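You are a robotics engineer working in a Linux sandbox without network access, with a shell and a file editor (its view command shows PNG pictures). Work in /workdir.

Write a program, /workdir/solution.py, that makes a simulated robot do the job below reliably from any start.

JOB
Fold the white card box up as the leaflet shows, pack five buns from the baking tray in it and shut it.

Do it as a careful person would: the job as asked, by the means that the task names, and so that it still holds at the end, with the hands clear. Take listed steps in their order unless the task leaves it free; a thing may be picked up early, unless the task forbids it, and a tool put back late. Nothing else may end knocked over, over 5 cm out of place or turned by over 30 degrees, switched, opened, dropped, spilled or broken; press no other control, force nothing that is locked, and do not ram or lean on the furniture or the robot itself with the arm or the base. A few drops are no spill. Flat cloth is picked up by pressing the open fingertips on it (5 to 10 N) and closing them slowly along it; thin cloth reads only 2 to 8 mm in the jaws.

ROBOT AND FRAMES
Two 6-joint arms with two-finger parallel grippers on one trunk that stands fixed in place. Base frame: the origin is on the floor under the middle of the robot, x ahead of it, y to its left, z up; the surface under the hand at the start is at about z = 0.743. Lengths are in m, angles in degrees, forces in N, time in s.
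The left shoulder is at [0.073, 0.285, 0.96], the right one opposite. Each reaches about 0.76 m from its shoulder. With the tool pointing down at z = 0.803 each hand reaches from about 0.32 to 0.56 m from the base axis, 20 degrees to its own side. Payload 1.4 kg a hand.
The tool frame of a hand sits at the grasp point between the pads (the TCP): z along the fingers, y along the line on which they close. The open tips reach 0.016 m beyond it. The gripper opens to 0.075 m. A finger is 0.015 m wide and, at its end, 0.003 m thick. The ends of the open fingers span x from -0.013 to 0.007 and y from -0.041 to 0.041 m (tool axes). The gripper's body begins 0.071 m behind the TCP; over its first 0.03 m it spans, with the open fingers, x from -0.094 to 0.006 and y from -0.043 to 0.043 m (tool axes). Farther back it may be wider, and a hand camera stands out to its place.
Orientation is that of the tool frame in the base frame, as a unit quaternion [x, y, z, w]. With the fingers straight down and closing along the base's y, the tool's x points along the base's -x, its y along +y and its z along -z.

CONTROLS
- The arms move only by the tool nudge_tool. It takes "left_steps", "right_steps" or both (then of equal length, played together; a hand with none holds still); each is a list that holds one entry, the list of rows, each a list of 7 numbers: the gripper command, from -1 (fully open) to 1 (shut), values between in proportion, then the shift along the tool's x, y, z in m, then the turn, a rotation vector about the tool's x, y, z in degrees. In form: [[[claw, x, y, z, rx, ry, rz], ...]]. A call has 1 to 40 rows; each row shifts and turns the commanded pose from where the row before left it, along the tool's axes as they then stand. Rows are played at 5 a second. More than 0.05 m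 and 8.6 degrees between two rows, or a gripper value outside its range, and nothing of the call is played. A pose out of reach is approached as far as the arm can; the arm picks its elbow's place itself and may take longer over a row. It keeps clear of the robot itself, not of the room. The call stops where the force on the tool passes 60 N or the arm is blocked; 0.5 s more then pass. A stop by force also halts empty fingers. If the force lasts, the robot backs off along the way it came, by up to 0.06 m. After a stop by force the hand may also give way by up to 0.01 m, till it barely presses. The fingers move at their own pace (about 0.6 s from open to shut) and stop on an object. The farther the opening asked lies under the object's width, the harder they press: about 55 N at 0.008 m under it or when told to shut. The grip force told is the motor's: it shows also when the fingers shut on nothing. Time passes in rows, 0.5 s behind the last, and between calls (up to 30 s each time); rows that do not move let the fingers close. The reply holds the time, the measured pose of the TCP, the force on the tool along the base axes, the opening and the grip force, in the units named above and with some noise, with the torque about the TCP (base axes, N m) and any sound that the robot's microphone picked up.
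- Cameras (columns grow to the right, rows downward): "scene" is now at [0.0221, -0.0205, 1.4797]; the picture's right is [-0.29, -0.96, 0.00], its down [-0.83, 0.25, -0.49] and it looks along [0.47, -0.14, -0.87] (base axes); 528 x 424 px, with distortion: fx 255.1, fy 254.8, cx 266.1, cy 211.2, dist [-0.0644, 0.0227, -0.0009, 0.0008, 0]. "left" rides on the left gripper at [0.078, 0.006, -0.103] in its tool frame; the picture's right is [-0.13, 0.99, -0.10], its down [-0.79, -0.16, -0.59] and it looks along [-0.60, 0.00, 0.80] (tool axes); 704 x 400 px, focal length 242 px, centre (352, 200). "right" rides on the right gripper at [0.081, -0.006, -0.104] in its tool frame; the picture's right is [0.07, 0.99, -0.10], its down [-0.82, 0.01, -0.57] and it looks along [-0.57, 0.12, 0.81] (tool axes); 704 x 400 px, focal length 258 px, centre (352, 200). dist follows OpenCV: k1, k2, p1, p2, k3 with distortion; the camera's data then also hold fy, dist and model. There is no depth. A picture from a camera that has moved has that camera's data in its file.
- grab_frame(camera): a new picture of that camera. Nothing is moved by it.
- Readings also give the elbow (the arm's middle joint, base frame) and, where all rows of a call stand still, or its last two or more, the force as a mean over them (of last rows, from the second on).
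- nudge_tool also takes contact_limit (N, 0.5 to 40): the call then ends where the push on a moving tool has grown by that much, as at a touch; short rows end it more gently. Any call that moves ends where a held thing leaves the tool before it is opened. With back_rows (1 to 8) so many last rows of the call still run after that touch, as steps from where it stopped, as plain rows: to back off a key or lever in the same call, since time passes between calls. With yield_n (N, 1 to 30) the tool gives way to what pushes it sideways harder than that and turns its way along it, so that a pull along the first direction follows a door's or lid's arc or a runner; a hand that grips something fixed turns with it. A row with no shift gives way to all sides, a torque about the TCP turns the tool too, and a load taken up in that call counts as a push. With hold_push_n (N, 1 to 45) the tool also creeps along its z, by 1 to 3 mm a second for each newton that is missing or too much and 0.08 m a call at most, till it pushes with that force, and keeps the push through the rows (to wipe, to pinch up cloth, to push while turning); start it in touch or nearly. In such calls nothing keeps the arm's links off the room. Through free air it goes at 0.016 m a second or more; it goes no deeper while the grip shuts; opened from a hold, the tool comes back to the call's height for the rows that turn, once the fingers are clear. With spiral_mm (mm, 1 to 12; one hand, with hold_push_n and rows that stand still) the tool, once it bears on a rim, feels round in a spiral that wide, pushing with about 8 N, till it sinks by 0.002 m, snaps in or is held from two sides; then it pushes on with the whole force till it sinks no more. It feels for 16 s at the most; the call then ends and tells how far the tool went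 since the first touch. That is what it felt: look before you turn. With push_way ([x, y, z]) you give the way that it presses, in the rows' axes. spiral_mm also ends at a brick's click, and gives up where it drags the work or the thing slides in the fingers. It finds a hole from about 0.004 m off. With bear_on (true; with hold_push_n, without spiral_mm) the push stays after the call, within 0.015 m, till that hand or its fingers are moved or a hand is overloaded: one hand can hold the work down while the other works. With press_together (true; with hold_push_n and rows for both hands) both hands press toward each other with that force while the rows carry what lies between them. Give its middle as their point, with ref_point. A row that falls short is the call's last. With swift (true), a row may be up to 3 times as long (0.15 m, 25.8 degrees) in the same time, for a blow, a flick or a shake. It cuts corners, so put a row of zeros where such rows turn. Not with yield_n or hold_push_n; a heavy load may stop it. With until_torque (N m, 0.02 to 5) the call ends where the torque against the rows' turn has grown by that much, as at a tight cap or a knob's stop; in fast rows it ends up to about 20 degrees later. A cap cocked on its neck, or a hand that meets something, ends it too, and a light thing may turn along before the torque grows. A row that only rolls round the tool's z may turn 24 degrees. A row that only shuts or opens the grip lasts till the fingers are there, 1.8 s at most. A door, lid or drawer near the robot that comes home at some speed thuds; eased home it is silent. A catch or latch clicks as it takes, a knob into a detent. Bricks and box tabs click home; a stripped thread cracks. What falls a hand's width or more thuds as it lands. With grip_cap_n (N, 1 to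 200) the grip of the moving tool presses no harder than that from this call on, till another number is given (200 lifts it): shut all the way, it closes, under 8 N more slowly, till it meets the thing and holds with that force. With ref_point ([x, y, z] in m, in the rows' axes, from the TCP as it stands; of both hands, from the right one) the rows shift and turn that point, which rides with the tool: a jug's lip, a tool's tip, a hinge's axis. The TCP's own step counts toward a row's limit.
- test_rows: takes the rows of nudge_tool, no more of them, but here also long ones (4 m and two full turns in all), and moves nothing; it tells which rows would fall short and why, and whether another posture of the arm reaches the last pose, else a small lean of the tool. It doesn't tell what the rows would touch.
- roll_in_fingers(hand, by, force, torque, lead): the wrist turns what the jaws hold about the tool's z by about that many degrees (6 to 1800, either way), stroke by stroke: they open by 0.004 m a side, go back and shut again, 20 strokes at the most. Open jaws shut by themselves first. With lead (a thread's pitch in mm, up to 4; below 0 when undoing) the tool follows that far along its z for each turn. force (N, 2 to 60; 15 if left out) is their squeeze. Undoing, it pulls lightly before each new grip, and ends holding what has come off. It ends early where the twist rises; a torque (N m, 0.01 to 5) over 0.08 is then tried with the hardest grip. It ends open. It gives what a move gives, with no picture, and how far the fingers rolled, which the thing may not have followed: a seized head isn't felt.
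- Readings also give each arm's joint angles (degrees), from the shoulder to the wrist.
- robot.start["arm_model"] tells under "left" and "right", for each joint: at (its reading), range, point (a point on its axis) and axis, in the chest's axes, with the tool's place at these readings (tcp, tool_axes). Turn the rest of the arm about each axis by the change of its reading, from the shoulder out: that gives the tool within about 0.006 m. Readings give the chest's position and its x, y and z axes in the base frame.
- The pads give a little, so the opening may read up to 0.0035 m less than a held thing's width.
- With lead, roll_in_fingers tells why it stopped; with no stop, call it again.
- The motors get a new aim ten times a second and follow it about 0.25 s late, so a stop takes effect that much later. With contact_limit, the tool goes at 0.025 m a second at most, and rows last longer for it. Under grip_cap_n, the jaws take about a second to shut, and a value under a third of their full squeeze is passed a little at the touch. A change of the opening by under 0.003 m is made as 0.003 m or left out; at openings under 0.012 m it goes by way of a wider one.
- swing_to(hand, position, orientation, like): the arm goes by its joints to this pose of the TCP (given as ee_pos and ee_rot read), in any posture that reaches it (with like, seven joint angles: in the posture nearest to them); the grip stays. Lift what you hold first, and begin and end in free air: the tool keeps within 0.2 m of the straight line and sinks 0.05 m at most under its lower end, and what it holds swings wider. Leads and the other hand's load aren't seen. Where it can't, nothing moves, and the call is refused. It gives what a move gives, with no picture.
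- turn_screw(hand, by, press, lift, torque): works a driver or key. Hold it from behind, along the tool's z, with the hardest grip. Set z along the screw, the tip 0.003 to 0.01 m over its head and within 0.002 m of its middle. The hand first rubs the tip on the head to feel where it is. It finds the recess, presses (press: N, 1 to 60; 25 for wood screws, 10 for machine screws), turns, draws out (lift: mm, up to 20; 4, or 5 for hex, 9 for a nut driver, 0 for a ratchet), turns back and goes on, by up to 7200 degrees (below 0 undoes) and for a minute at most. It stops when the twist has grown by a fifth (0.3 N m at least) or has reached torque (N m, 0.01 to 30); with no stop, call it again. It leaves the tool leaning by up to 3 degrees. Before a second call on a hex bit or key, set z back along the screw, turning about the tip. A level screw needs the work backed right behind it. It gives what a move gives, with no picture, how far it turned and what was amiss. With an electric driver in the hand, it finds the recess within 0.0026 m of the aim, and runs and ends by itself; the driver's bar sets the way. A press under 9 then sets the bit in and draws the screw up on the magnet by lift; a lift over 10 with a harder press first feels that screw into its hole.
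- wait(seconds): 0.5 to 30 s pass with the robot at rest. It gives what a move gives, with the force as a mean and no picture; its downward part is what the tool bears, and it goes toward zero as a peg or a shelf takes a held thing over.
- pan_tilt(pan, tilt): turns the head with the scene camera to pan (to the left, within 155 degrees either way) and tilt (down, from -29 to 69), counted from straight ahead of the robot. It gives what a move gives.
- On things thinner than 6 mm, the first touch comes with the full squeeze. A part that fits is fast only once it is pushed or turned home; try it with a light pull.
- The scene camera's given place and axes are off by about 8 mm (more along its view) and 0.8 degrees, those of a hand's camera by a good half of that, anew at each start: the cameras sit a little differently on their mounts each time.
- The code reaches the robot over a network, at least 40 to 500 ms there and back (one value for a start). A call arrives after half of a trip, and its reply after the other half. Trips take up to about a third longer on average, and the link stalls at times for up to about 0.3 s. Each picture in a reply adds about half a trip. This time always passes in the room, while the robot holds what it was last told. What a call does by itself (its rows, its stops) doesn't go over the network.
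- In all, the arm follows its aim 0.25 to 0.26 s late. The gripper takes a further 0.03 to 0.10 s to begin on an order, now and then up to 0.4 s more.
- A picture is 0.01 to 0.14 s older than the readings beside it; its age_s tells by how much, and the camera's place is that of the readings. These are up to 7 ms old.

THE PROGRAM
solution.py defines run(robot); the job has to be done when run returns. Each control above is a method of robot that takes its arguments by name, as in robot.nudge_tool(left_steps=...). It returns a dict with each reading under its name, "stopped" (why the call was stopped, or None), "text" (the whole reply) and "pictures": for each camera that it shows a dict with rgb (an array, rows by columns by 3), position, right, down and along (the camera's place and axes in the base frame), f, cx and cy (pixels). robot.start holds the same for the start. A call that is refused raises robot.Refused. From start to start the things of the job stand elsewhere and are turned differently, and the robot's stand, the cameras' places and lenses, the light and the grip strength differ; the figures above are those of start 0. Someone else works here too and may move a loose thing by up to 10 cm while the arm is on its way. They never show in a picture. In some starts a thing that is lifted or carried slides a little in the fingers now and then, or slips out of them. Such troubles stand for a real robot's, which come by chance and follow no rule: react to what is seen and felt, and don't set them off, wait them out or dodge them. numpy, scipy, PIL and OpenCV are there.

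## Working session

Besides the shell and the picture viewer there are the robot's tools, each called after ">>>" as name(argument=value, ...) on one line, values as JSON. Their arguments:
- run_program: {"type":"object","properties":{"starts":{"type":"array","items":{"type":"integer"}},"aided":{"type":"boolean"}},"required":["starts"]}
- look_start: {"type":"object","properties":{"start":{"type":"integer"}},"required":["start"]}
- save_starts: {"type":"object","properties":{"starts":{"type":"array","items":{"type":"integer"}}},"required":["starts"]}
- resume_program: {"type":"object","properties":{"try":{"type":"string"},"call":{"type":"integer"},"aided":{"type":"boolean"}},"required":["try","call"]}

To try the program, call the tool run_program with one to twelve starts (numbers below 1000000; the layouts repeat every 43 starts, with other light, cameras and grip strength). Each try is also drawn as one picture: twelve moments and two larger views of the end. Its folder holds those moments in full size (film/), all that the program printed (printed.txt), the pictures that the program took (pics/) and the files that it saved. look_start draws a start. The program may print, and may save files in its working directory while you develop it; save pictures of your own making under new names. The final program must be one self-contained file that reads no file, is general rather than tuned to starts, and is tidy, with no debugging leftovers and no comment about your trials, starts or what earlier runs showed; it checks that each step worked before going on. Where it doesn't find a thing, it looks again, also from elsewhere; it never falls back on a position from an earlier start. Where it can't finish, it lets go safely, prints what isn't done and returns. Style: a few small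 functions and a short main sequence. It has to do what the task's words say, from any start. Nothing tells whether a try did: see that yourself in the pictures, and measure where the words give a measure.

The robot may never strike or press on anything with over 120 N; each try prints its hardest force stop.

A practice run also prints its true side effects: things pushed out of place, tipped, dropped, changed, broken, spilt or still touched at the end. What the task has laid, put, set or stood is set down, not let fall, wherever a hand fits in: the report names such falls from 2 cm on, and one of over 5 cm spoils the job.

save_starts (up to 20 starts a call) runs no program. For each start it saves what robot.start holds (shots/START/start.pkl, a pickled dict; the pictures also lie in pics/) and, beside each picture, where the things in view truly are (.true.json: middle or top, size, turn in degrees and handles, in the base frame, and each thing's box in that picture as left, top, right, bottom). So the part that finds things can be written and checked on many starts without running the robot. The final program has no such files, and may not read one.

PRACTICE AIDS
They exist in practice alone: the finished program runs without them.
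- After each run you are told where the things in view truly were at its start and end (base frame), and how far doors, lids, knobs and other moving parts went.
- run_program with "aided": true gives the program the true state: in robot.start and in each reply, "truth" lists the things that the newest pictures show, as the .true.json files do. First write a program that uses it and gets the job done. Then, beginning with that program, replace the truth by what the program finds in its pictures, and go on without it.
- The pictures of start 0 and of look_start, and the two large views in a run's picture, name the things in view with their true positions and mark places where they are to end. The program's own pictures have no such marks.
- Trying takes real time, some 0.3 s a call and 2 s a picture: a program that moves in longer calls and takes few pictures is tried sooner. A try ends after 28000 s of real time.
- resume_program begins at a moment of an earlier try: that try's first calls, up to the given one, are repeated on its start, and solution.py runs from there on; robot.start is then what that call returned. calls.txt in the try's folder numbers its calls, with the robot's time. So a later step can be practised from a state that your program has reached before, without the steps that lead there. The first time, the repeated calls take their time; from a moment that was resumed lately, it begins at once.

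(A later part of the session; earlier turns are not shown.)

```bash
cd /workdir && cat job.py buns.py dev.py mk.py x1.py
```

```text
# ---------------------------------------------------------------- the job

LOCKED = dict.fromkeys(carried_by("front wall") + ["left side", "right side", "left front ear", "right front ear"], 89)


def fetch_the_blank(left, right, box, table):
    for draws_left in (3, 2, 1, 0):
        view = table.view()
        if find_blank(view, box) < 0.3:
            raise Failed("the flat box is not to be seen")
        table.chart(view, box)
        goal = table.station(box, 410, 230, twist(box.pose)[5], 0, 82)
        if box.is_at(goal, 25) or not draws_left:
            return
        draw(left, box, goal)
        park(left)


def calibrate_the_left_arm(left, right, box, table):
    seen = box.pose
    calibrate(left, box, [shift(0, 70, 110) @ turn(Z, -90), shift(40, 20, 120) @ turn(Y, -20) @ turn(Z, 70), shift(-70, 120, 130) @ turn(Y, 15)])
    move = shift(*(left.reading() - left.pose())[:3, 3])
    left.rebase(move)
    box.pose = move @ box.pose
    table.drift = box.pose @ inv(seen) @ table.drift


def raise_the_sides(left, right, box, table):
    sides = [("left side", 30, 82), ("right side", -30, 64)]
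    crease(left, box, *sides[int(box.pose[X, 3] < 365)][:2], 145, 60)
    for name, along, footing in sides:
        slide(left, box, table.station(box, 410, 230, -1, 3, footing))
        crease(left, box, name, along, 145, 77)


def calibrate_the_right_arm(left, right, box, table):
    known = box.pose
    left.travel(box.pose @ shift(0, 150, 130) @ turn(Z, -90), 0).go()
    calibrate(right, box, [shift(0, -170, 70) @ turn(Z, 80) @ turn(Y, -15), shift(-60, -130, 120) @ turn(X, 15) @ turn(Z, 20), shift(30, -160, 120) @ turn(X, 20) @ turn(Z, 140)])
    right.rebase(known @ inv(box.pose))
    box.pose = known


def fold_the_ears(left, right, box, table):
    slide(left, box, table.station(box, 410, 230, -1, 3, 64))
    for x, lean, names in (65, 3, ("left front ear", "left back ear")), (-58, 12, ("right back ear", "right front ear")):
        pin(right, box, [shift(x, -183, 1.5) @ turn(Y, -lean - more) @ turn(X, 23 + more) for more in (0, 4, 8, 12)], 20)
        look(left, box)
        for name in names:
            fold_ear(left, box, name, 145 if "front" in name else 152)
    park(right.to())


def crease_the_front(left, right, box, table):
    slide(left, box, table.station(box, 410, 230, -1, 3, 64))
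    crease(left, box, "inner wall", 0, 165, 74)
    crease(left, box, "front wall", 0, 90, 22)


def lock_the_front(left, right, box, table):
    if box.angles["front wall"] < 80:
        slide(left, box, table.station(box, 390, 195, -20, 6, 76, 610))
        pin(left, box, [shift(0, 10, 1.5) @ turn(X, -28) @ way for way in leans(0, 10, -10)], 30)
        roll_front(right, box)
        park(right)
        box.angles.update(LOCKED if right.clicked else {"front wall": 52, "wall top": 43, "inner wall": 70})
        look(left.to(), box, ["front wall"])
    if box.angles["front wall"] < 80:
        raise Failed("the tabs did not click home")
    box.angles.update(LOCKED)


def fold_the_wings_and_the_flap(left, right, box, table):
    slide(left, box, table.station(box, 405, 140, 2, 3, 25))
    crease(left, box, "lid flap", 0, 96, 42)
    crease(left, box, "right lid wing", -100, 165, 84)
    slide(left, box, table.station(box, 430, 140, 0, 6, 70))
    crease(left, box, "left lid wing", 100, 165, 84)


def raise_the_back_wall(left, right, box, table):
    slide(left, box, table.station(box, 390, 130, -8, 3, 97, 590))
    left.travel(box.pose @ shift(0, 300, 100), box.level(100)).go()
    pin(right, box, [shift(0, -20, 1.5) @ turn(X, 30) @ way for way in leans(0, -10, -20)], 22)
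    look(left, box, ["lid flap"])
    raise_back(left, box)
    right.to().go(30)
    park(right)
    park(left)


def pack_the_buns(left, right, box, table):
    """The right hand brings the buns in; the left one passes the first two on to the back."""
    for _ in range(16):
        view = table.view()
        locate(view, box, ["back wall"])
        buns, seated = find_buns(view, box), []
        for seat in SEATS:
            place = carry(box.pose, [*seat, 15])
            buns.sort(key=lambda bun: norm(bun - place))
            if not buns:
                raise Failed("a bun is not to be seen")
            if norm(buns[0] - place) > 11:
                break
            seated.append(buns.pop(0))
        else:
            return
        arm = left if carry(inv(box.pose), buns[0])[Y] > -90 else right
        move_bun(arm, box, buns[0], seat if arm is left else SEATS[max(2, len(seated))], seated)
        park(arm)
    raise Failed("the buns do not stay in their places")


def shut_the_lid(left, right, box, table):
    approach(right, box, box.pose @ shift(0, -110, 100) @ turn(Z, 80) @ turn(Y, -15), 100)
    shut(left, right, box)
    box.angles.update({"back wall": 88, "lid": 92, "lid flap": 85})
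    park(right)
    look(left, box, ["lid"])
    park(left)
    if box.angles["lid"] < 86:
        raise Failed("the lid sprang open")


STEPS = [fetch_the_blank, calibrate_the_left_arm, raise_the_sides, calibrate_the_right_arm, fold_the_ears, crease_the_front,
         lock_the_front, fold_the_wings_and_the_flap, raise_the_back_wall, pack_the_buns, shut_the_lid]


def let_go(*arms):
    for arm in arms:
        arm.forget()
        with suppress(Failed):
            arm.to(width=min(OPEN, arm.opening() + 20), rows=5).go()
    for arm in arms:
        with suppress(Failed):
            arm.to(arm.over(arm.aim, arm.aim[Z, 3] + 50), step=10).go()
        with suppress(Failed):
            park(arm)


def attempt(step, left, right, box, table):
    """Do a step. If it fails, let go, see anew how the box lies, and try again."""
    for count in range(4):
        try:
            if count and step is not fetch_the_blank:
                match([table.view()], box, 40)
            if count and STEPS.index(step) in range(2, 9):
                left.travel(shift(*box.pose[:2, 3], box.level(120)) @ shift(-40, 40), 0).go()
                look(left, box, [name for name in PANELS if 8 < box.angles[name] < 70 and name != "wall top"])
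            step(left, right, box, table)
            return True
        except (Failed, table.robot.Refused) as trouble:
            print(f"Trying to {step.__name__.replace('_', ' ')}: {trouble}.")
            let_go(right, left)
    return False


def run(robot):
    left, right = Arm(robot, "left"), Arm(robot, "right")
    left.other, right.other = right, left
    box, table = Box(np.eye(4)), Table(robot)
    park(left)
    park(right)
    for done, step in enumerate(STEPS):
        if not attempt(step, left, right, box, table):
            print("Not done:", ", ".join(step.__name__.replace("_", " ") for step in STEPS[done:]))
            return


# ---------------------------------------------------------------- the buns

SEATS = [(37, 55), (-37, 55), (0, 5), (37, -45), (-37, -45)]
GENTLE = 3.5  # N
TIPS = 8  # height of the fingertips on a bun


def find_buns(view, box):
    """The middles of round patches of a bun's size that are pinker than what is around them; the clearest first."""
    image, places = from_above(view, box.level(15), 2)
    red, green, blue = np.log(np.float32(image) + 20).transpose(2, 0, 1)
    pink = cv2.GaussianBlur(red + 0.7 * blue - 1.7 * green, (0, 0), 1)

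    def ring(radius):
        return np.sort([np.roll(pink, (round(radius / 2 * cos(a)), round(radius / 2 * sin(a))), (0, 1)) for a in range(0, 360, 18)], axis=0)

    inside, around = ring(17), ring(33)
    scores = cv2.GaussianBlur(inside[2] - around[13], (0, 0), 2) * (places[..., X] < 780) * (places[..., Y] < box.pose[Y, 3] + 170)
    peaks = np.argwhere((scores == cv2.dilate(scores, np.ones((29, 29)))) & (scores > 0.07) & (inside[10] > 0.15))
    return [places[i, j] for i, j in sorted(peaks, key=lambda peak: -scores[tuple(peak)])][:len(SEATS)]


def beyond_walls(box, points):
    return abs(carry(inv(box.pose), points)[..., :2]).max(-1) - 91


def hand_on(arm, box, place, width, others, yaws, lean, rise):
    """The pose on a bun in this place that is within reach, keeps the fingers clear of the walls
    and the other buns, and leans about as much as asked."""
    parts = [(x, side * (width / 2 + 3 + 0.36 * z), z) for side in (-1, 1) for z in (0, 20, 45) for x in (-9, 8 + 0.8 * z)]

    def pose(way):
        return shift(*place[:2], box.level(TIPS)) @ turn(Z, way[0]) @ turn(Y, -way[1]) @ shift(-2)

    def worth(way):
        fingers = carry(pose(way), parts)
        gaps = [6, (np.sign(beyond_walls(box, place)) * beyond_walls(box, fingers)).min(), *(norm(fingers - bun, axis=1).min() - 27 for bun in others)]
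        reach = min(3, arm.ease([pose(way), shift(z=rise) @ pose(way)]), arm.room(pose(way)) / 3)
        return min(gaps) + 4 * reach - abs(way[1] - lean) / 6 - abs(arm.joints(pose(way))[5]) / 60

    return pose(max(itertools.product(yaws, range(0, 41, 4)), key=worth))


def take_bun(arm, box, bun, lean):
    """Close the fingers gently on the bun that is nearest to this place."""
    others = []
    for _ in range(4):
        hold = hand_on(arm, box, bun, 68, others, range(-180, 180, 10), lean, 65)
        arm.travel(shift(z=60) @ hold, box.level(110)).to().go()
        buns = sorted(find_buns(glance(arm), box), key=lambda other: norm(other - bun))
        if not buns:
            raise Failed("a bun is not where it was")
        settled = norm(buns[0] - bun) < 6 and (others or not buns[1:])
        bun, others = buns[0], buns[1:]
        if settled:
            break
    hold = shift(*(bun - carry(hold, [2, 0, 0]))[:2]) @ hold
    arm.to(shift(z=40) @ hold, 68, rows=3).to(hold, step=8).to(rows=2).to(width=0, rows=12).go(GENTLE)
    return hold


def move_bun(arm, box, bun, seat, seated):
    inside = beyond_walls(box, bun) < 0
    hold, rise = take_bun(arm, box, bun, 4 if inside else 20), 35 if inside else 62
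    lean, heading = math.degrees(math.asin(hold[Z, X])), twist(box.pose)[5]
    down = hand_on(arm, box, carry(box.pose, [*seat, 15]), 62, seated, (heading + 90, heading - 90), lean, rise)
    down = inv(box.pose) @ shift(z=25 * abs(down[Z, X] - hold[Z, X])) @ down
    arm.to(shift(z=12) @ hold, step=4).go(GENTLE)
    if 35 < arm.opening() < 62:
        arm.to(shift(z=rise) @ hold, step=12)
        approach(arm, box, shift(z=rise) @ box.pose @ down, TIPS + rise, 0, GENTLE)
        if arm.opening() > 25:
            arm.to(shift(z=rise) @ box.pose @ down, rows=2).to(box.pose @ down, step=7).to(rows=2).go(GENTLE)
    arm.to(width=max(55, arm.opening() + 10), rows=4).to(arm.aim @ shift(z=30), step=8).to(shift(z=35) @ arm.aim).go(GENTLE)


import pickle, base64, traceback, sys, zlib
np.set_printoptions(precision=1, suppress=True, linewidth=170)
RESUME, RESUMES = None, []
G = {}
SHORT = {"left side": "Ls", "right side": "Rs", "left front ear": "LF", "right front ear": "RF", "left back ear": "LB", "right back ear": "RB", "front wall": "fw", "wall top": "wt", "inner wall": "iw", "back wall": "bw", "lid": "lid", "left lid wing": "Lw", "right lid wing": "Rw", "lid flap": "fl"}
LONG = {v: k for k, v in SHORT.items()}
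TRUE = {}


def note(*a):
    with open("notes.txt", "a") as f:
        print(*a, file=f)


def take_truth(r):
    for t in r.get("truth", []):
        if t["name"].startswith("white card box"):
            TRUE[t["name"][15:]] = t
    TRUE["buns"] = [np.multiply(1000, t["centre"]) for t in r.get("truth", []) if t["name"] == "bun"]
    TRUE["now"] = {t["name"][15:] for t in r.get("truth", [])}


def true_box():
    c = np.array(TRUE[""]["centre"]) * 1000
    a = TRUE[""]["yaw"]
    piv = {"front wall": -90, "back wall": 90, "left side": 180, "right side": 0}
    ds = [np.angle(complex(*(np.array(TRUE[k]["pivot"]) * 1000 - c)[:2]) * np.exp(-1j * np.radians(a + v))) for k, v in piv.items() if k in TRUE["now"]]
    box = Box(shift(*c) @ turn(Z, a + np.degrees(np.mean(ds + [0]))))
    for k in SHORT:
        if k in TRUE:
            box.angles[k] = TRUE[k]["now"]
    return box


def truth_text():
    if "" not in TRUE:
        return ""
    t = TRUE[""]
    out = f"box {' '.join(str(round(v * 1000)) for v in t['centre'])} {t['yaw']:.0f}" + (f" tilt {t['tilt']}" if t["tilt"] else "")
    return out + "".join(f" {s}{'' if k in TRUE['now'] else '?'}{TRUE[k]['now']:.0f}" for k, s in SHORT.items() if k in TRUE and abs(TRUE[k]["now"]) > 1.5)


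class Spy:
    def __init__(self, robot):
        self.real, self.start, self.Refused, self.log = robot, dict(robot.start), robot.Refused, []
        self.n0, self.told = 0, []
        if RESUME:
            self.start = dict(RESUME["start"], **robot.start)
            TRUE.update(RESUME["true"])
            self.n0 = RESUME["n"]
        self.last = self.start
        take_truth(robot.start)

    def state(self):
        out = {k: {n: v for n, v in o.__dict__.items() if n not in ("robot", "queue", "reply", "view", "other")} for k, o in G.items()}
        return pickle.dumps(dict(out, n=self.n0 + len(self.log), true=TRUE, start={k: v for k, v in dict(self.start, **self.last).items() if k not in ("pictures", "truth")}))

    def __getattr__(self, name):
        def call(**kw):
            r = getattr(self.real, name)(**kw)
            if name == "test_rows":
                if "every row is in reach" not in r["text"]:
                    note("   TEST", r["text"][:260].replace("\n", " "))
                self.log.append(dict(self.last, call=name, pictures={}))
                self.log[-1]["state"] = self.state()
                return r
            take_truth(r) if "truth" in r else 0
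            self.log.append(dict(r, call=name))
            words = [self.n0 + len(self.log), name[:4]]
            if "left_ee_pos" in r:
                self.last = r
            else:
                self.log[-1] = dict(self.last, **self.log[-1])
            for side in ("left", "right"):
                if side + "_steps" in kw and name == "nudge_tool" and side in G:
                    a = G[side]
                    a.reply = r
                    B = G["box"].pose
                    p, g = inv(B) @ a.pose(), inv(B) @ a.aim
                    words[1:] = [f"{r['t']:.0f}s", side[0], np.round(p[:3, 3]).astype(int), "err", np.round(np.r_[(p - g)[:3, 3], twist(p @ inv(g))[3:]]).astype(int), f"w {a.opening():.1f}/{a.width:.0f}"] + ([f"F{np.round(r[side + '_force']).astype(int)} g{r[side + '_grasp_force']:.0f}"] if norm(r[side + "_force"]) > 6 else [])
            extra = [l for l in r.get("text", "").split("\n") if not l.startswith(("t:", "left_", "right_", "chest", "head", "left joints", "right joints"))]
            if name != "grab_frame":
                now = truth_text().split()
                note(*words, "|", *now[1:5] * (now[:5] != self.told[:5]), *[w for w in now[5:] if w not in self.told and "?" not in w], *extra)
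                self.told = [w.replace("?", "") for w in now]
            self.log[-1]["state"] = self.state()
            return r
        return call

    def mark(self, text=""):
        if self.log:
            self.log[-1]["state"] = self.state()
        note("##", text, "call", self.n0 + len(self.log), truth_text())


def run(robot):
    global RESUME
    if RESUMES:
        RESUME = min(RESUMES, key=lambda s: abs(s["start"]["t"] - robot.start["t"]))
    spy = Spy(robot)
    L, R = G["left"], G["right"] = Arm(spy, "left"), Arm(spy, "right")
    G["box"] = Box(np.eye(4))
    L.other, R.other = R, L
    table = Table(spy)
    try:
        if RESUME:
            for k in G:
                G[k].__dict__.update(RESUME[k])
            table.__dict__.update(RESUME["table"])
            for k in ("left", "right"):
                glance(G[k])
        else:
            park(L), park(R)
        main(L, R, G["box"], table)
    except SystemError:
        pass
    except Exception:
        print(traceback.format_exc()[-600:])
    finally:
        spy.grab_frame(camera="scene")
        robot.pan_tilt(pan=150, tilt=-25)
        pickle.dump(spy.log, open("log.pkl", "wb"))
        pickle.dump({k: v for k, v in table.__dict__.items() if k != "robot"}, open("table.pkl", "wb"))


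FIRST, LAST, TROUBLES = 0, 99, []


def main(L, R, box, table):
    for k, step in list(enumerate(STEPS))[FIRST:LAST]:
        ok = attempt(step, L, R, box, table)
        L.robot.mark(f"{k} {step.__name__}")
        if not ok:
            return print("NOT DONE", k)


def let_go(*arms, real=let_go):
    note("!! FAILED", sys.exc_info()[1], [f"{f.name}:{f.lineno}" for f in traceback.extract_tb(sys.exc_info()[2]) if f.name != "g"][1:])
    real(*arms)
    TROUBLES.append(1)
    if len(TROUBLES) > 2 or arms[0].reply["t"] > 1700:
        raise SystemError("enough")


def find_buns(view, box, real=find_buns):
    buns = real(view, box)
    note("    buns", *[np.round(carry(inv(box.pose), b)[:2]).astype(int) for b in buns], "true", *([np.round(carry(inv(true_box().pose), b)).astype(int) for b in TRUE.get("buns", [])] if "" in TRUE else []))
    return buns


def watched(f):
    def g(arm, box, *a, **k):
        r = f(arm, box, *a, **k)
        if "" in TRUE:
            t = true_box()
            e = twist(inv(t.pose) @ box.pose)
            note("   ", f.__name__, f"{r:.2f}", "pose err", e[[0, 1, 2, 5]], *[f"{SHORT[n]} {box.angles[n]:.0f}/{t.angles[n]:.0f}" for n in SHORT if abs(box.angles[n] - t.angles[n]) > 2.5], "off", arm.offsets - (arm.usual if f.__name__ != "calibrate" else 0))
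        else:
            note("   ", f.__name__, f"{r:.2f}", twist(box.pose)[[0, 1, 2, 5]], *[f"{SHORT[n]}{box.angles[n]:.0f}" for n in SHORT if abs(box.angles[n]) > 2.5])
        arm.robot.log[-1]["state"] = arm.robot.state()
        return r
    return g


look, calibrate, approach = watched(look), watched(calibrate), watched(approach)
# mk.py [extra.py] [first:last] [RUN CALL]
import sys,pickle,base64,zlib
A=sys.argv[1:]
extra=[a for a in A if a.endswith('.py')];span=[a for a in A if ':' in a];rest=[a for a in A if a not in extra+span]
src=''.join(open(f).read() for f in ['core.py','see.py','fold.py','buns.py','job.py']+(['dev.py']+extra if A!=['final'] else []))
if span: src+='\nFIRST,LAST=%s,%s\n'%tuple(span[0].split(':'))
sts=[]
for r,c in zip(rest[::2],rest[1::2]):
    log=pickle.load(open(f'runs/{r}/log.pkl','rb'))
    st=[s for s in (pickle.loads(l['state']) for l in log) if s['n']==int(c)][0]
    st['table']=pickle.load(open(f'runs/{r}/table.pkl','rb'));sts.append(st)
if sts: src+='\nRESUMES=pickle.loads(zlib.decompress(base64.b64decode(%r)))\n'%base64.b64encode(zlib.compress(pickle.dumps(sts)))
open('solution.py','w').write(src)
compile(src,'s','exec')


def main(L, arm, box, table):
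    def hand(y, z, tilt, width, lean=22):
        return stance(box.pose @ shift(55, y - 96.5, z), tilt, width) @ turn(Y, -lean) @ turn(Z, 180)
    arm.sent = arm.reading() if arm.reply["stopped"] else arm.command(arm.joints(arm.aim), arm.load)
    for width, press, grip in [(0, 12, 30), (0, 30, 30), (0, 14, 30), (13, 20, 30), (0, 20, 4), (0, 38, 4)] * 6:
        if not arm.clicked:
            arm.to(hand(-2, 12, 0, 10, 27), width, (0, 0, -press), (94, 0, 87), rows=5).go(grip)
    arm.to().to(width=36, rows=3).to(shift(z=60) @ arm.aim).go(8)
    park(arm)
    park(L.to())
```

```bash
cd /workdir && cat see.py; cat strokes.py; cat ed.py
```

```text
# ---------------------------------------------------------------- seeing

FINGER = [(x, y, z) for z, xs, ys in ((-3, (-9, 8), (35, 43)), (35, (-9, 36), (35, 56)), (90, (-14, 80), (35, 76))) for x in xs for y in ys]
GRIPPER = [FINGER, np.multiply(FINGER, [1, -1, 1]), [(x, y, z) for x in (-14, 95) for y in (-76, 76) for z in (80, 125)]]
TABLE = 742
PLAY = (0.15, 0.2, 0.25, 0.4, 0.5, 0.3)  # degrees by which the joints' offsets change from pose to pose
SLACK = np.array([0.5, 0.4, 0.6, 3, 3, 3])  # and how large they may be
SLOTS = [[(x, -92.4), (x + 35.5, -92.4), (x + 35.5, -88.3), (x, -88.3)] for x in (-68.5, 33)]


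def unit(vectors):
    return vectors / (norm(vectors, axis=-1, keepdims=True) + 1e-9)


def pick(image, pixels):
    return cv2.remap(image, np.float32(pixels), None, cv2.INTER_LINEAR)


def marks_on(name):
    """Points on a panel's edges as rows of x, y, the edge's direction, and whether it is a crease."""
    hinges = [(x, y, -sin(heading), cos(heading)) for parent, (x, y, heading), _ in PANELS.values() if parent == name]
    rows = []
    for loop in [PANELS[name][2]] + ([slot[::-1] for slot in SLOTS] if name == "base" else []):
        for a, b in zip(np.array(loop, float), np.roll(loop, -1, axis=0)):
            way = (b - a) / norm(b - a)
            for point in a + np.arange(3, norm(b - a) - 2, 4)[:, None] * way:
                if all(abs((point[0] - x) * dx + (point[1] - y) * dy) > 0.01 for x, y, dx, dy in hinges):
                    rows.append([*point, *way, name != "base" and point[1] == 0])
    return np.array(rows)


MARKS = {name: marks_on(name) for name in PANELS}


def edges_of(box, eye, names=PANELS):
    """The marks on the faces that look at the eye: places, directions (card on the left), and crease flags."""
    parts = []
    for name in names:
        frame, marks = box.panel(name), MARKS[name]
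        face = np.sign(frame[:3, Z] @ (eye - frame[:3, 3]))
        parts.append(np.c_[frame[:3, 3] + marks[:, :2] @ frame[:3, :2].T + 1.5 * face * frame[:3, Z],
                           face * marks[:, 2:4] @ frame[:3, :2].T, marks[:, 4] * (1 if abs(box.angles[name]) < 12 and name not in ("wall top", "inner wall") else 2)])
    parts = np.concatenate(parts)
    return parts[:, :3], parts[:, 3:6], parts[:, 6]


def first_hit(box, eye, points):
    """How far behind (+) or before (-) each point its line of sight first meets the box, in mm."""
    nearest = np.full(len(points), np.inf)
    for name, (_, _, outline) in PANELS.items():
        to_panel = inv(box.panel(name))
        start, rays = carry(to_panel, eye), (points - eye) @ to_panel[:3, :3].T
        part = (1.5 * np.sign(start[Z]) - start[Z]) / (rays[:, Z] + 1e-9)
        hull = cv2.convexHull(np.float32(outline))[:, 0]
        normals = (np.roll(hull, -1, axis=0) - hull) @ [[0, -1], [1, 0]]
        within = ((start + part[:, None] * rays)[:, :2] @ normals.T < (hull * normals).sum(1)).all(1) & (part > 0)
        nearest[within] = np.minimum(nearest, part)[within]
    return (nearest - 1) * norm(points - eye, axis=1)


class View:
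    def __init__(self, picture, arm=None):
        self.arm, self.rgb, self.play = arm, np.asarray(picture["rgb"]), np.zeros(6)
        self.soft = cv2.GaussianBlur(np.float32(self.rgb), (0, 0), 0.9) + 15
        self.hazy = cv2.GaussianBlur(self.soft.mean(2), (0, 0), 1.4)
        self.lens = np.array([[picture["f"], 0, picture["cx"] - 0.5], [0, picture.get("fy", picture["f"]), picture["cy"] - 0.5], [0, 0, 1]])
        self.dist = np.array(picture.get("dist", [0] * 5), float)
        self.mount = shift(*np.multiply(1000, picture["position"]))
        self.mount[:3, :3] = Rotation.from_matrix(np.transpose([picture[axis] for axis in ("right", "down", "along")])).as_matrix()
        self.clear = np.ones(self.rgb.shape[:2], np.float32)
        if arm:
            self.mount, self.q = arm.bracket @ inv(arm.reading()) @ arm.drift @ self.mount, arm.joints(arm.reading())
            for part in GRIPPER:
                self.hide(self.pixels(part, self.mount))
            other = carry(arm.other.pose(), np.concatenate([[(0, 0, 0), (45, -40, 220), (45, 40, 220)], GRIPPER[2]]))
            if carry(inv(self.camera()), other)[:, Z].min() > -40:
                self.hide(self.pixels(other))

    def hide(self, pixels):
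        cv2.fillConvexPoly(self.clear, cv2.convexHull(np.int32(pixels)), 0)

    def camera(self):
        return self.arm.forward(self.q + self.arm.usual + self.play) @ self.mount if self.arm else self.mount

    def pixels(self, points, camera=None):
        seen = carry(inv(self.camera() if camera is None else camera), points)
        x, y = np.clip(seen[:, :2] / np.maximum(seen[:, 2:], 1), -4, 4).T
        (k1, k2, p1, p2, k3), r2 = self.dist, x * x + y * y
        gain = 1 + r2 * (k1 + r2 * (k2 + r2 * k3)) + 2 * p1 * y + 2 * p2 * x
        return np.c_[x * gain + p2 * r2, y * gain + p1 * r2, np.ones(len(x))] @ self.lens[:2].T

    def on_level(self, pixels, z):
        camera = self.camera()
        flat = cv2.undistortPoints(np.float64(pixels).reshape(-1, 1, 2), self.lens, self.dist)[:, 0]
        rays = np.c_[flat, np.ones(len(flat))] @ camera[:3, :3].T
        return camera[:3, 3] + rays * (z - camera[Z, 3]) / rays[:, 2:]

    def marks(self, box, names=PANELS, camera=None):
        """Each mark's pixel, outward direction, kind (0 edge on card, 1 crease, 2 none, 3 outline), and whether it is in sight."""
        camera = self.camera() if camera is None else camera
        eye = camera[:3, 3]
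        points, ways, kinds = edges_of(box, eye, names)
        pixels = self.pixels(points, camera)
        across = unit((self.pixels(points + ways, camera) - pixels) @ [[0, 1], [-1, 0]])
        kinds[(kinds == 0) & np.isinf(first_hit(box, eye, points + 6 * unit(np.cross(ways, eye - points))))] = 3
        return pixels, across, np.int32(kinds), (first_hit(box, eye, points) > -4) & (kinds != 2) & (pick(self.clear, pixels[None])[0] > 0.99)

    def cardness(self, box):
        """How near each pixel comes to the colour that the box has in this picture."""
        spots = np.concatenate([carry(box.panel(name), np.pad(0.6 * marks[:, :2] + 0.4 * marks[:, :2].mean(0), ((0, 0), (0, 1)))) for name, marks in MARKS.items()])
        spots = self.pixels(spots)[None]
        colours = np.r_[pick(self.soft, spots)[pick(self.clear, spots) > 0.99], [[200, 200, 200]]]
        shade = np.log(self.soft / np.float32(np.median(colours[colours.min(1) >= np.median(colours.min(1))], axis=0)))
        dimming = shade.mean(2)
        return np.exp(-16 * ((shade - dimming[..., None]) ** 2).sum(2)) * np.clip(5 * (dimming + 1.1), 0, 1)

    def profiles(self, box, steps, names=PANELS):
        """Across each mark in sight, how much the picture looks like that edge at each step (pixels)."""
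        pixels, across, kinds, in_sight = self.marks(box, names)
        sample = lambda image, off: pick(image, pixels[:, None] + across[:, None] * (steps + off)[:, None])
        grooved, outermost = kinds[:, None] == 1, kinds[:, None] == 3
        strength = np.where(grooved, sample(self.hazy, 5) + sample(self.hazy, -5) - 2 * sample(self.hazy, 0), norm(sample(self.soft, 1) - sample(self.soft, -1), axis=-1))
        peaks = (strength > np.roll(strength, 1, axis=1)) & (strength >= np.roll(strength, -1, axis=1)) & (abs(steps) < steps[-1])
        peaks &= in_sight[:, None] & (sample(self.clear, -4) * sample(self.clear, 4) > 0.99)
        likely = np.where(grooved, sample(self.card, 0), sample(self.card, -3) * (1 - 0.7 * outermost * sample(self.card, 3)))
        return pixels, across, in_sight, peaks * likely * strength / (sample(self.hazy, 0) + 1)


def slopes_of(view, box, place, state, names):
    """How each mark's pixel moves with each number of the state."""
    eye, moves = view.camera()[:3, 3], []
    for nudge in np.eye(len(state) + 1)[:, :-1]:
        place(state + 0.01 * nudge)
        moves.append(view.pixels(edges_of(box, eye, names)[0]))
    return 100 * (np.array(moves[:-1]) - moves[-1])


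def fit_roughly(view, box, place, state, names):
    """Search widely for the state that has card inside the box's outline and none outside."""
    dice, spread = np.random.default_rng(0), 2.0
    for blur in (14, 10, 7, 5, 4, 3):
        place(state)
        pixels, across, kinds, in_sight = view.marks(box, names)
        used = np.flatnonzero(in_sight & (kinds == 3))[::2]
        if len(used) < 10:
            break
        tries = spread * dice.normal(size=(3000, len(state))) * dice.random((3000, 1)) ** 0.5
        spots = pixels[used] + np.tensordot(tries, slopes_of(view, box, place, state, names)[:, used], 1)
        card, reach = cv2.GaussianBlur(view.card, (0, 0), blur / 1.5), blur * across[used]
        scores = ((pick(card, spots - reach) - pick(card, spots + reach)) * pick(view.clear, spots + reach)).sum(1) - 0.3 * ((state + tries) ** 2).sum(1)
        state, spread = state + tries[scores.argmax()], 0.65 * spread
    return state


def fit(views, box, place, state, names):
    """Refine the state till the box's edges lie on those in the views. Returns the share of them that were found."""
    for slack in (0.5, 0.3, 0.15, 0.05, 0, 0):
        rows, errors, count, steps = [], [], 0, np.linspace(-1, 1, 61) * (4 + 30 * slack)
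        for view in views:
            place(state)
            _, across, in_sight, likeness = view.profiles(box, steps, names)
            slopes = (slopes_of(view, box, place, state, names) * across).sum(2).T
            likeness = likeness * np.exp(-(steps / (2 * slack * norm(slopes, axis=1, keepdims=True) + 3)) ** 4)
            found = likeness.max(1) > 0.07 + 0.15 * slack
            rows.append(slopes[found])
            errors.append(steps[likeness.argmax(1)][found])
            count += in_sight.sum()
        rows, errors, change = np.concatenate(rows), np.concatenate(errors), 0 * state
        for scale in np.geomspace(1 + 15 * slack, 0.7 + 3 * slack, 8):
            weights = 0.25 / (scale ** 2 + (errors - rows @ change) ** 2)
            change = np.linalg.solve(rows.T * weights @ rows + np.eye(len(state)), rows.T * weights @ errors - state)
        state = state + change
    place(state)
    return (abs(errors - rows @ change) < 1.5).sum() / max(count, 60)


def true_up_bracket(arm, views):
    """Shift the hand camera so that the open fingertips lie where it sees them, dark in all the views."""
    tips, view, seen = np.array([[-5.2, -39, 0], [-5.2, 39, 0]]), views[0], []
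    brightest = np.max([view.rgb for view in views], axis=(0, 3))
    for tip, behind in zip(view.pixels(tips, view.mount), view.pixels(tips + [3, 0, 10], view.mount)):
        ahead = (tip - behind) / norm(tip - behind)
        patch = cv2.resize(cv2.getRectSubPix(brightest, (71, 71), tuple(tip)), None, fx=4, fy=4, interpolation=cv2.INTER_CUBIC)
        dark = np.uint8(patch < np.percentile(patch, [8, 55]).mean())
        blobs = cv2.connectedComponents(cv2.morphologyEx(dark, cv2.MORPH_OPEN, cv2.getStructuringElement(cv2.MORPH_ELLIPSE, (15, 15))))[1]
        finger = (np.argwhere(blobs == 1 + np.bincount(blobs[-1], minlength=2)[1:].argmax())[:, ::-1] + 0.5) / 4 - 35.5 + tip
        reach = finger @ ahead
        end = finger[reach > reach.max() - 2].mean(0)
        seen.append(end + ahead * (reach.max() - end @ ahead))
    move = shift(*least_squares(lambda by: (view.pixels(tips, shift(*by) @ view.mount) - seen).ravel(), np.zeros(3)).x)
    arm.bracket = move @ arm.bracket
    for view in views:
        view.mount = move @ view.mount


def glance(arm):
    arm.view = View(arm.robot.grab_frame(camera=arm.side)["pictures"][arm.side], arm)
    return arm.view


def views_from(arm, spots):
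    """A view from each of the spots for which the arm has room."""
    for spot in spots:
        with suppress(Failed):
            arm.travel(spot, spot[Z, 3]).to().go()
            yield glance(arm)


def match(views, box, moved, rise=0, slack=(0,) * 6, loose=(), names=PANELS):
    """Fit the box's pose, the angles of the loose creases and the arm's joint offsets to the views.
    `moved`, `rise` and `slack` tell how far off the box's place, its height and the offsets may be."""
    arm, pose, angles = views[0].arm, box.pose, dict(box.angles)
    usual, plays = arm.usual if arm else 0, np.concatenate([view.play / PLAY for view in views])
    doubt = np.r_[moved, moved, rise, min(moved / 3, 3), slack, PLAY * len(views), [4] * len(loose)]

    def place(state):
        numbers = state * doubt
        box.pose = pose @ shift(*numbers[:3]) @ turn(Z, numbers[3])
        box.angles.update({name: angles[name] + more for name, more in zip(loose, numbers[10 + len(plays):])})
        if arm:
            arm.usual = usual + numbers[4:10]
            for view, play in zip(views, numbers[10:10 + len(plays)].reshape(-1, 6)):
                view.play = play

    state = np.r_[np.zeros(10), plays, np.zeros(len(loose))]
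    for view in views:
        view.card = view.cardness(box)
    if moved > 3 and len(views) == 1:
        state = fit_roughly(views[0], box, place, state, names)
    return fit(views, box, place, state, names)


def support(views, box, name, angle, expected):
    """How well the views, and what is expected, bear out that a crease stands at this angle."""
    box.angles[name], total = angle, -min(2, ((angle - expected) / 20) ** 2)
    cut = np.concatenate([MARKS[part][:, 4] for part in carried_by(name)]) == 0
    for view in views:
        _, _, in_sight, likeness = view.profiles(box, np.linspace(-2.5, 2.5, 11), carried_by(name))
        total += (np.minimum(likeness.max(1), 0.2) - 0.06)[in_sight & cut].sum()
    return total


def locate(view, box, loose=()):
    """Find the box in a view by its steady panels, near where it was or else farther off."""
    before, steady = box.pose, [name for name in PANELS if not any(name in carried_by(other) for other in loose)]
    for moved in (6, 20, 45):
        view.share = match([view], box, moved, names=steady)
        if view.share > 0.5:
            return True
        box.pose, view.play = before, np.zeros(6)
    return False


def read_angles(views, box, loose):
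    for name in loose:
        expected = box.angles[name]
        box.angles[name] = max(range(-2, 102, 2), key=lambda angle: support(views, box, name, angle, expected))
    return match(views, box, 2, loose=loose)


def viewpoints(arm, box, loose):
    """Poses near the hand's own from which it sees the box, and how the loose creases stand; the best first, and well apart."""
    def worth(pose):
        camera = pose @ arm.view.mount
        pixels, across, kinds, in_sight = arm.view.marks(box, camera=camera)
        ways = edges_of(box, camera[:3, 3])[1][in_sight & (kinds == 3), :2]
        worth = math.log(1 + np.linalg.eigvalsh(ways.T @ ways)[0]) - norm((pose - arm.aim)[:3, 3]) / 250
        for name, more in itertools.product(loose, (-16, 16)):
            box.angles[name] += more
            moves = ((arm.view.pixels(edges_of(box, camera[:3, 3])[0], camera) - pixels) * across).sum(1)
            box.angles[name] -= more
            worth += 0.6 * math.log(4 + (np.minimum(moves ** 2, 144) * np.where(kinds == 3, 1, 0.3))[in_sight].sum())
        return worth

    raised = shift(z=max(0, box.level(95) - arm.aim[Z, 3])) @ arm.aim
    poses = [shift(x, y) @ raised for x in (-120, -60, 0, 60) for y in (-140, -70, 0, 70, 140)]
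    apart = lambda pose: norm((pose - arm.other.aim)[:2, 3])
    poses = [pose for pose in poses if apart(pose) >= min(220, apart(raised))]
    poses = sorted((pose for pose in poses if arm.ease([pose]) > 3 and 240 < pose[X, 3] < max(500, raised[X, 3] + 1)), key=worth)
    while poses:
        yield poses[-1]
        poses = [pose for pose in poses if abs(pose - poses[-1])[:2, 3].min() > 1]


def look(arm, box, loose=()):
    """Bring the box's pose up to date and, from two places, the angles of the loose creases."""
    views = []
    for view in views_from(arm, viewpoints(arm, box, loose)):
        if locate(view, box, loose):
            views.append(view)
        if len(views) > bool(loose):
            share = read_angles(views, box, loose)
            arm.correct(view.play / 2)
            return share
    raise Failed("the box is not to be seen")


def approach(arm, box, pose, level=80, width=OPEN, grip=200):
    """Go to a pose close to the box, follow if that has moved, and take out what is left of the errors."""
    spot = inv(box.pose) @ pose
    for _ in range(3):
        arm.travel(box.pose @ spot, box.level(level), width).to().go(grip)
        before = box.pose
        if locate(glance(arm), box):
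            arm.correct(arm.view.play)
        if box.is_at(before, 12):
            return arm.view.share
    raise Failed("the box does not stay in its place")


def from_above(view, z, pitch=4):
    """The picture laid onto a level, and the place of each of its pixels."""
    places = np.stack(np.meshgrid(np.arange(0, 900, pitch), np.arange(-640, 880, pitch), [z], indexing="ij"), -1)[:, :, 0]
    pixels = np.float32(view.pixels(places.reshape(-1, 3))).reshape(*places.shape[:2], 2)
    return cv2.remap(view.rgb, pixels, None, cv2.INTER_LINEAR), places


def find_blank(view, box):
    image, places = from_above(view, TABLE)
    white = np.minimum(np.float32(image.min(2)) / (image.max(2) + np.float32(40)), 0.62)
    guesses = []
    for heading in range(-60, 61, 3):
        blank, shape = Box(turn(Z, heading)), np.zeros((201, 201), np.float32)
        for name in PANELS:
            cv2.fillPoly(shape, [np.int32(blank.corners(name)[:, 1::-1] / 4 + 100.5)], 1)
        rim = cv2.dilate(shape, np.ones((9, 9))) - shape
        scores = cv2.filter2D(white, -1, shape / shape.sum() - rim / rim.sum())
        guesses.append((scores.max(), heading, *places[np.unravel_index(scores.argmax(), scores.shape)]))
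    _, heading, *place = max(guesses)
    box.pose = shift(*place) @ turn(Z, heading)
    return match([view], box, 3, 3)


def calibrate(arm, box, spots):
    """Learn the arm's joint offsets, and the box's pose by that arm, from several views."""
    views, arm.usual = [], np.zeros(6)
    for spot in spots:
        arm.travel(arm.over(shift(*box.pose[:3, 3]) @ spot, 0), box.level(110)).to().go()
        views.append(glance(arm))
    true_up_bracket(arm, views)
    for count, view in enumerate(views, 1):
        match([view], box, 20 / count, 8 / count, SLACK / count)
        share = match(views[:count], box, 15, 6, SLACK)
    arm.correct(0)
    return share


class Table:
    """What the head camera tells of the table: how far it reaches and where it is bare."""

    def __init__(self, robot):
        robot.pan_tilt(pan=8, tilt=58)
        self.robot, self.drift = robot, np.eye(4)

    def view(self):
        view = View(self.robot.grab_frame(camera="scene")["pictures"]["scene"])
        view.mount = self.drift @ view.mount
        return view

    def chart(self, view, box):
        """Note how deep each place lies in other things, and how far beyond the edge."""
        image, places = from_above(view, box.level(0))
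        self.origin, tint = places[0, 0], np.log(cv2.GaussianBlur(np.float32(image), (0, 0), 1) + 50)
        tint -= 0.85 * tint.mean(2, keepdims=True)
        under = np.zeros(image.shape[:2], np.uint8)
        for name in PANELS:
            cv2.fillPoly(under, [np.int32((box.corners(name) - self.origin)[:, 1::-1] / 4)], 1)
        away = distance_transform_edt(1 - under, 4)
        wood = np.median(tint[(away > 8) & (away < 50) & (places[..., X] > box.pose[X, 3] - 40)], axis=0)
        contrast = norm(np.median(tint[away == 0], axis=0) - wood)
        even = norm(np.concatenate(np.gradient(tint, axis=(0, 1)), 2), axis=2) < 0.12 * contrast
        unlike = norm(tint - wood, axis=2) / contrast
        parts, _ = label(binary_opening(even & (unlike < 0.8), iterations=2))
        bare = np.isin(parts, 1 + np.flatnonzero(np.bincount(parts[(away < 40) & (unlike < 0.3)])[1:] > 150))
        top = cv2.fillConvexPoly(0 * under, cv2.convexHull(np.argwhere(bare)[:, ::-1]), 1)
        things = binary_opening((top > 0) & ~bare & (away > 10), iterations=6)
        self.beyond = np.float32(distance_transform_edt(1 - top, 4))
        self.within = np.float32(np.maximum(0, 16 - distance_transform_edt(~things, 4)) + distance_transform_edt(things, 4))

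    def station(self, box, x, y, heading, swing, footing, reach=700):
        """The pose nearest to this one, turned by `swing` at most, in which the box is clear of other things,
        on the table for `footing` mm to each side, and within `reach` of the right shoulder."""
        whole = carry(inv(box.pose), edges_of(box, box.pose[:3, 3])[0])
        low, feet = whole[whole[:, Z] < 45], [(x, y, 0) for x in (-footing, footing) for y in (-100, 200)]

        def pose(off):
            return shift(x + off[0], y + off[1], box.level(0)) @ turn(Z, heading + off[2])

        def cost(off):
            on = lambda chart, points: pick(chart, (carry(inv(self.drift) @ pose(off), points) - self.origin)[None, :, 1::-1] / 4).max()
            return norm(np.divide(off, (30, 40, 6))) ** 2 + on(self.within, low) + on(self.beyond, feet) + max(0, norm(pose(off)[:2, 3] - (60, -300)) - reach)

        return pose(min(itertools.product(range(-60, 91, 6), range(-80, 81, 8), range(-swing, swing + 1, 3)), key=cost))
# one line per lever stroke: width/angle(lateral error) per stage
import sys,pickle,re,numpy as np
exec(open('off.py').read())
run=sys.argv[1];lo,hi=(int(sys.argv[2]),int(sys.argv[3])) if len(sys.argv)>2 else (0,99999)
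cur=None;ang={}
for line in open(f'runs/{run}/notes.txt'):
    w=line.split()
    if w[0].isdigit(): n=int(w[0])
    if w[0].isdigit() and '|' in line:
        for k,v in re.findall(r' ([A-Za-z]{2,3})(-?\d+)',line.split('|')[1]): ang[k]=int(v)
    if not lo<=n<=hi: continue
    if w[0]=='approach': cur=[];a0=dict(ang);n0=n
    elif w[0].isdigit() and cur is not None and 'err' in line:
        e=[int(v) for v in re.search(r'err \[(.*?)\]',line)[1].split()]
        cur.append((float(re.search(r' w ([\d.]+)',line)[1]),dict(ang),e))
    elif w[0]=='look' and cur:
        ks=['Ls','Rs','fw','iw','fl','Lw','Rw']
        k=max(ks,key=lambda k:max(c[1].get(k,0) for c in cur)-min([c[1].get(k,0) for c in cur]+[a0.get(k,0)]))
        ax,sg={'Ls':(0,-1),'Rs':(0,1),'fw':(1,-1),'iw':(1,-1),'fl':(1,1),'Lw':(0,-1),'Rw':(0,1)}[k]
        print(n0,k,*[f"{c[0]:.0f}/{c[1].get(k,0)}{'+%d'%c[1].get('wt',0) if k=='iw' else ''}({sg*c[2][ax]})" for c in cur[:7]],'->',cur[-1][1].get(k,0),*re.findall(k+r' (-?\d+)/',line));cur=None
    elif w[0] in('##','!!'): print(line.strip()[:150])
import re
def sub(f,a,b):
    s=open(f).read(); assert s.count(a)==1,(f,s.count(a),a); open(f,'w').write(s.replace(a,b))
def put(f,name,text):
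    """replace the def (top level or method) called name"""
    s=open(f).read()
    m=re.search(r'^( *)def '+name+r'\(.*\n(?:\1 +.*\n|\n(?=\n*\1 +\S))*',s,re.M); assert m,name
    open(f,'w').write(s[:m.start()]+text.lstrip('\n')+s[m.end():])
```

```bash
cd /workdir && ls runs | tail -12; for r in 078 079 080 081; do echo == $r; cat runs/${r}_*/notes.txt | head -45 | cut -c1-150; done; df -h /workdir | tail -1; nproc
```

```text
075_start0
075_start10
075_start20
075_start28
075_start7
075_start8
076_start7
077_start0
078_start7
079_start0
080_start7
081_start0
== 078
568 pan_ | 391 201 733 -19 Ls88 Rs88 RF90 LB86 RB87 fw90 wt60 iw109
572 666s r [ 51 -84  19] err [-4  9  7  3  1  0] w 9.0/0 F[-2 -4 16] g32 | wt72 iw108
574 668s r [ 53 -86  17] err [-2  8  5  3  0  0] w 11.7/12 F[ 0  1 27] g0 | wt70
576 669s r [ 51 -89   9] err [-4  5 -3  2  0  0] w 11.7/12 F[ 0  2 43] g0 |
578 671s r [ 51 -89   9] err [-4  4 -3  1  0  0] w 9.2/0 F[ 0  2 44] g51 | 391 201 733 -18 iw109
580 673s r [ 51 -90   8] err [-4  4 -4  1  0  0] w 8.5/0 F[ 2  8 47] g51 | wt72 iw108
582 674s r [ 54 -84  22] err [-1  9 10  2  0  0] w 8.7/0 F[ 1  2 15] g31 | wt73 iw107
584 676s r [ 53 -85  17] err [-2  8  5  2 -1  0] w 12.6/13 F[-1  0 27] g0 | 391 202 733 -18 Ls89 Rs89 wt81 iw99 heard: click, click
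586 679s r [ 53 -98  65] err [-2 -5 -7 -1  0  0] w 35.7/36 | 388 196 733 -19 wt80
== 079
612 pan_ | 387 199 745 -21 Ls88 Rs88 RF90 LB87 RB87 fw90 wt47 iw121
616 854s r [ 50 -90  18] err [-5  3  6  1  1  0] w 8.9/0 F[ 0 -2 16] g35 | 386 200 745 -21 wt62 iw118
618 856s r [ 49 -92  12] err [-6  2  0  1  1  0] w 12.2/12 F[-1 -2 28] g1 | 386 201 745 -20 wt68 iw107
620 858s r [ 47 -94   6] err [-8  0 -6  0  1  0] w 12.2/12 F[-1  1 43] g1 | wt70 iw106
622 861s r [ 47 -95   6] err [-8 -1 -6 -1  1  0] w 9.2/0 F[-1  1 42] g56 | wt72 iw108
624 863s r [ 47 -95   4] err [-8 -2 -8 -1  1  0] w 9.2/0 F[-1  1 47] g55 |
626 865s r [ 51 -89  19] err [-4  4  7  1  1  0] w 9.2/0 F[ 0  0 15] g29 | 385 201 745 -20
628 867s r [ 51 -90  17] err [-4  3  5  1  0  0] w 13.2/13 F[-2  1 29] g0 | 385 202 744 -20 wt70
630 869s r [ 49 -93   8] err [-6  1 -4  0  0  0] w 13.2/13 F[-1  5 42] g0 |
632 871s r [ 49 -94   8] err [-6  0 -4 -1  0  1] w 8.9/0 F[-2 -1 41] g55 | 385 201 745 -20 wt72
634 874s r [ 48 -94   6] err [-7 -1 -6 -1  0  1] w 8.9/0 F[-3 -2 49] g55 | wt73
636 876s r [ 53 -89  21] err [-2  5  9  0 -1  1] w 9.2/0 F[-1 -1 17] g29 | iw107
638 878s r [ 51 -91  17] err [-4  3  5  0  0  1] w 10.6/10 F[-1  0 28] g3 | 386 202 744 -20 wt69 iw109
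640 880s r [ 49 -93   9] err [-6  0 -3 -1  0  1] w 10.6/10 F[-2  3 42] g3 |
642 882s r [ 49 -94   8] err [-6  0 -4 -1  0  1] w 8.9/0 F[-1  2 43] g50 | 386 202 745 -20 wt73 iw107
644 884s r [ 48 -94   7] err [-7  0 -5 -1  0  1] w 8.9/0 F[ 0  5 49] g50 |
646 886s r [ 53 -88  21] err [-2  5  9  1 -1  1] w 9.2/0 F[-3 -6 16] g29 |
648 888s r [ 51 -88  16] err [-4  6  4  1  0  1] w 13.9/14 F[-1  3 28] g0 | 386 202 745 -19 Ls89 Rs89 wt80 iw99 heard: click, click
650 892s r [ 55 -96  65] err [ 0 -2 -7  0  0  0] w 36.0/36 | 386 202 744 -19
== 080
568 pan_ | 391 201 733 -19 Ls88 Rs88 RF90 LB86 RB87 fw90 wt60 iw109
572 666s r [ 51 -84  19] err [-4  9  7  3  1  0] w 9.0/0 F[-2 -4 16] g32 | wt72 iw108
574 668s r [ 51 -89   9] err [-4  5 -3  2  1  0] w 8.7/0 F[ 2  4 30] g31 |
576 669s r [ 52 -85  18] err [-3  8  6  2  1  0] w 8.7/0 F[-1 -3 19] g31 | wt73
578 671s r [ 53 -85  17] err [-2  8  5  3  0  0] w 12.6/13 F[ 1  1 23] g0 | wt70
580 673s r [ 53 -85  19] err [-2  8  7  2  0  0] w 10.1/0 F[-1  0 23] g4 | iw109
582 674s r [ 51 -89   9] err [-4  4 -3  1  1  0] w 10.1/0 F[ 2  3 39] g3 | iw108
584 676s r [ 53 -84  21] err [-2 10  9  3  0  0] w 9.4/0 F[ 1  2 17] g27 | iw109
586 678s r [ 52 -90  10] err [-3  4 -2  1  0  0] w 8.7/0 F[-2 -2 31] g31 | wt72 iw108
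588 679s r [ 53 -85  21] err [-2  9  9  2  0  0] w 8.7/0 F[ 0  0 17] g31 |
590 681s r [ 53 -85  18] err [-2  9  6  3  0  0] w 12.6/13 F[-1  1 24] g0 | wt70
592 683s r [ 53 -86  18] err [-2  7  6  2  0  0] w 10.1/0 F[ 0 -1 23] g4 |
594 684s r [ 52 -90  10] err [-3  4 -2  1  0  0] w 10.1/0 F[ 2  2 39] g4 |
596 686s r [ 55 -84  22] err [ 0 10 10  2  0  0] w 9.4/0 F[ 1  2 16] g27 | wt69 iw109
598 688s r [ 53 -90  11] err [-2  4 -1  1  0  0] w 8.7/0 F[ 1  2 30] g33 | wt72 iw108
600 690s r [ 54 -85  21] err [-1  9  9  2  0  0] w 8.7/0 F[ 1  0 19] g33 |
602 692s r [ 53 -84  19] err [-2  9  7  2  0  0] w 12.6/13 F[-1 -1 23] g0 | wt70
604 693s r [ 53 -86  19] err [-2  8  7  2  0  0] w 10.1/0 F[-1 -1 24] g5 | wt69 iw109
606 695s r [ 52 -90  10] err [-3  4 -2  1  0  0] w 10.1/0 F[ 1  4 39] g4 | wt70 iw108
608 697s r [ 55 -85  21] err [0 9 9 2 0 0] w 8.7/0 F[ 1  2 16] g31 | wt71 iw109
610 699s r [ 52 -90  11] err [-3  4 -1  1  0  0] w 8.7/0 F[ 0  2 30] g31 |
612 700s r [ 54 -85  21] err [-1  9  9  2  0  0] w 8.7/0 F[-2 -1 17] g31 | wt72 iw108
614 702s r [ 54 -85  20] err [-1  9  8  2  0  0] w 12.6/13 F[-1  0 24] g0 | wt70
616 704s r [ 54 -85  20] err [-1  8  8  2  0  0] w 9.9/0 F[ 0 -1 24] g4 | wt69 iw109
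618 706s r [ 52 -90  10] err [-3  4 -2  1  0  0] w 10.1/0 F[-2 -4 38] g4 | wt70
620 708s r [ 54 -84  22] err [-1  9 10  2  0  0] w 8.7/0 F[ 1  1 16] g31 | wt72
622 709s r [ 53 -89  12] err [-2  4  0  1  0  0] w 8.7/0 F[ 1  4 32] g31 | iw108
624 711s r [ 55 -85  22] err [ 0  9 10  2  0  0] w 8.7/0 F[ 1  3 18] g31 |
626 713s r [ 54 -84  20] err [-1  9  8  2  0  0] w 12.6/13 F[-1 -1 24] g0 | wt70
628 714s r [ 54 -86  19] err [-1  7  7  2  0  0] w 9.9/0 F[ 0  0 22] g4 | wt69 iw109
630 716s r [ 52 -90  10] err [-3  4 -2  0  0  0] w 10.1/0 F[-2  0 38] g4 | wt70
632 718s r [ 55 -85  22] err [ 0  9 10  2  0  0] w 8.7/0 F[-2 -1 16] g32 | wt72 iw108
634 719s r [ 53 -89  12] err [-2  4  0  1  0  0] w 8.7/0 F[ 0  3 30] g32 |
636 721s r [ 55 -85  22] err [ 0  9 10  2 -1  0] w 8.7/0 F[ 0  2 18] g32 | wt73
638 722s r [ 54 -85  20] err [-1  9  8  2 -1  0] w 12.6/13 F[-2 -1 23] g0 | Ls89 Rs89 wt80 iw99 heard: click, click
640 725s r [ 55 -94  65] err [ 0  0 -7 -1  0  0] w 35.7/36 | 389 197 733 -19
642 734s r [ 122 -678  228] err [38 20  1 -4  1 19] w 74.7/75 |
644 736s r [  84 -695  234] err [ 0  2  7 -1  0  0] w 74.7/75 |
646 740s l [-227  255  220] err [ 2  2 -7  3 -2 -1] w 75.0/75 | LF90
== 081
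612 pan_ | 387 199 745 -21 Ls88 Rs88 RF90 LB87 RB87 fw90 wt47 iw121
616 854s r [ 50 -90  18] err [-5  3  6  1  1  0] w 8.9/0 F[ 0 -2 16] g35 | 386 200 745 -21 wt62 iw118
618 856s r [ 48 -95   8] err [-7 -1 -4  0  2  0] w 8.9/0 F[ 1  3 32] g35 |
620 858s r [ 50 -90  18] err [-5  3  6  1  1  0] w 8.9/0 F[-1 -1 18] g35 | 386 200 745 -20
622 860s r [ 50 -90  16] err [-5  3  4  2  1 -1] w 13.2/13 F[-1  0 23] g2 | wt67 iw106
624 863s r [ 50 -91  17] err [-5  3  5  1  1  0] w 9.2/0 F[-1  0 23] g36 | 386 201 745 -20 Ls89 Rs89 wt75
626 865s r [ 48 -95   7] err [-7 -1 -5 -1  1  0] w 9.2/0 F[ 1  5 39] g36 | iw105
628 867s r [ 52 -90  19] err [-3  3  7  1  0  0] w 9.2/0 F[-2 -4 17] g36 |
630 869s r [ 49 -95   9] err [-6 -1 -3  0  1  0] w 9.2/0 F[-1  2 32] g36 |
632 871s r [ 52 -90  19] err [-3  3  7  1  1  0] w 9.2/0 F[ 1  3 18] g36 |
634 874s r [ 51 -89  18] err [-4  5  6  1  0  0] w 13.2/13 F[-1 -1 22] g0 | wt81 iw98 heard: click, click
636 876s r [ 53 -94  64] err [-2 -1 -8 -1  0  0] w 36.0/36 | 386 201 744 -20
638 886s r [ 128 -697  212] err [ 8  5 -2 -1  0  5] w 74.9/75 |
640 887s r [ 118 -702  215] err [-2  0  1 -1  0  0] w 74.9/75 |
642 892s l [-240  234  208] err [ 2  3 -7  2 -1 -1] w 74.9/75 | LF90
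/dev/vda        252G  4.8G   77G   6% /
2
```

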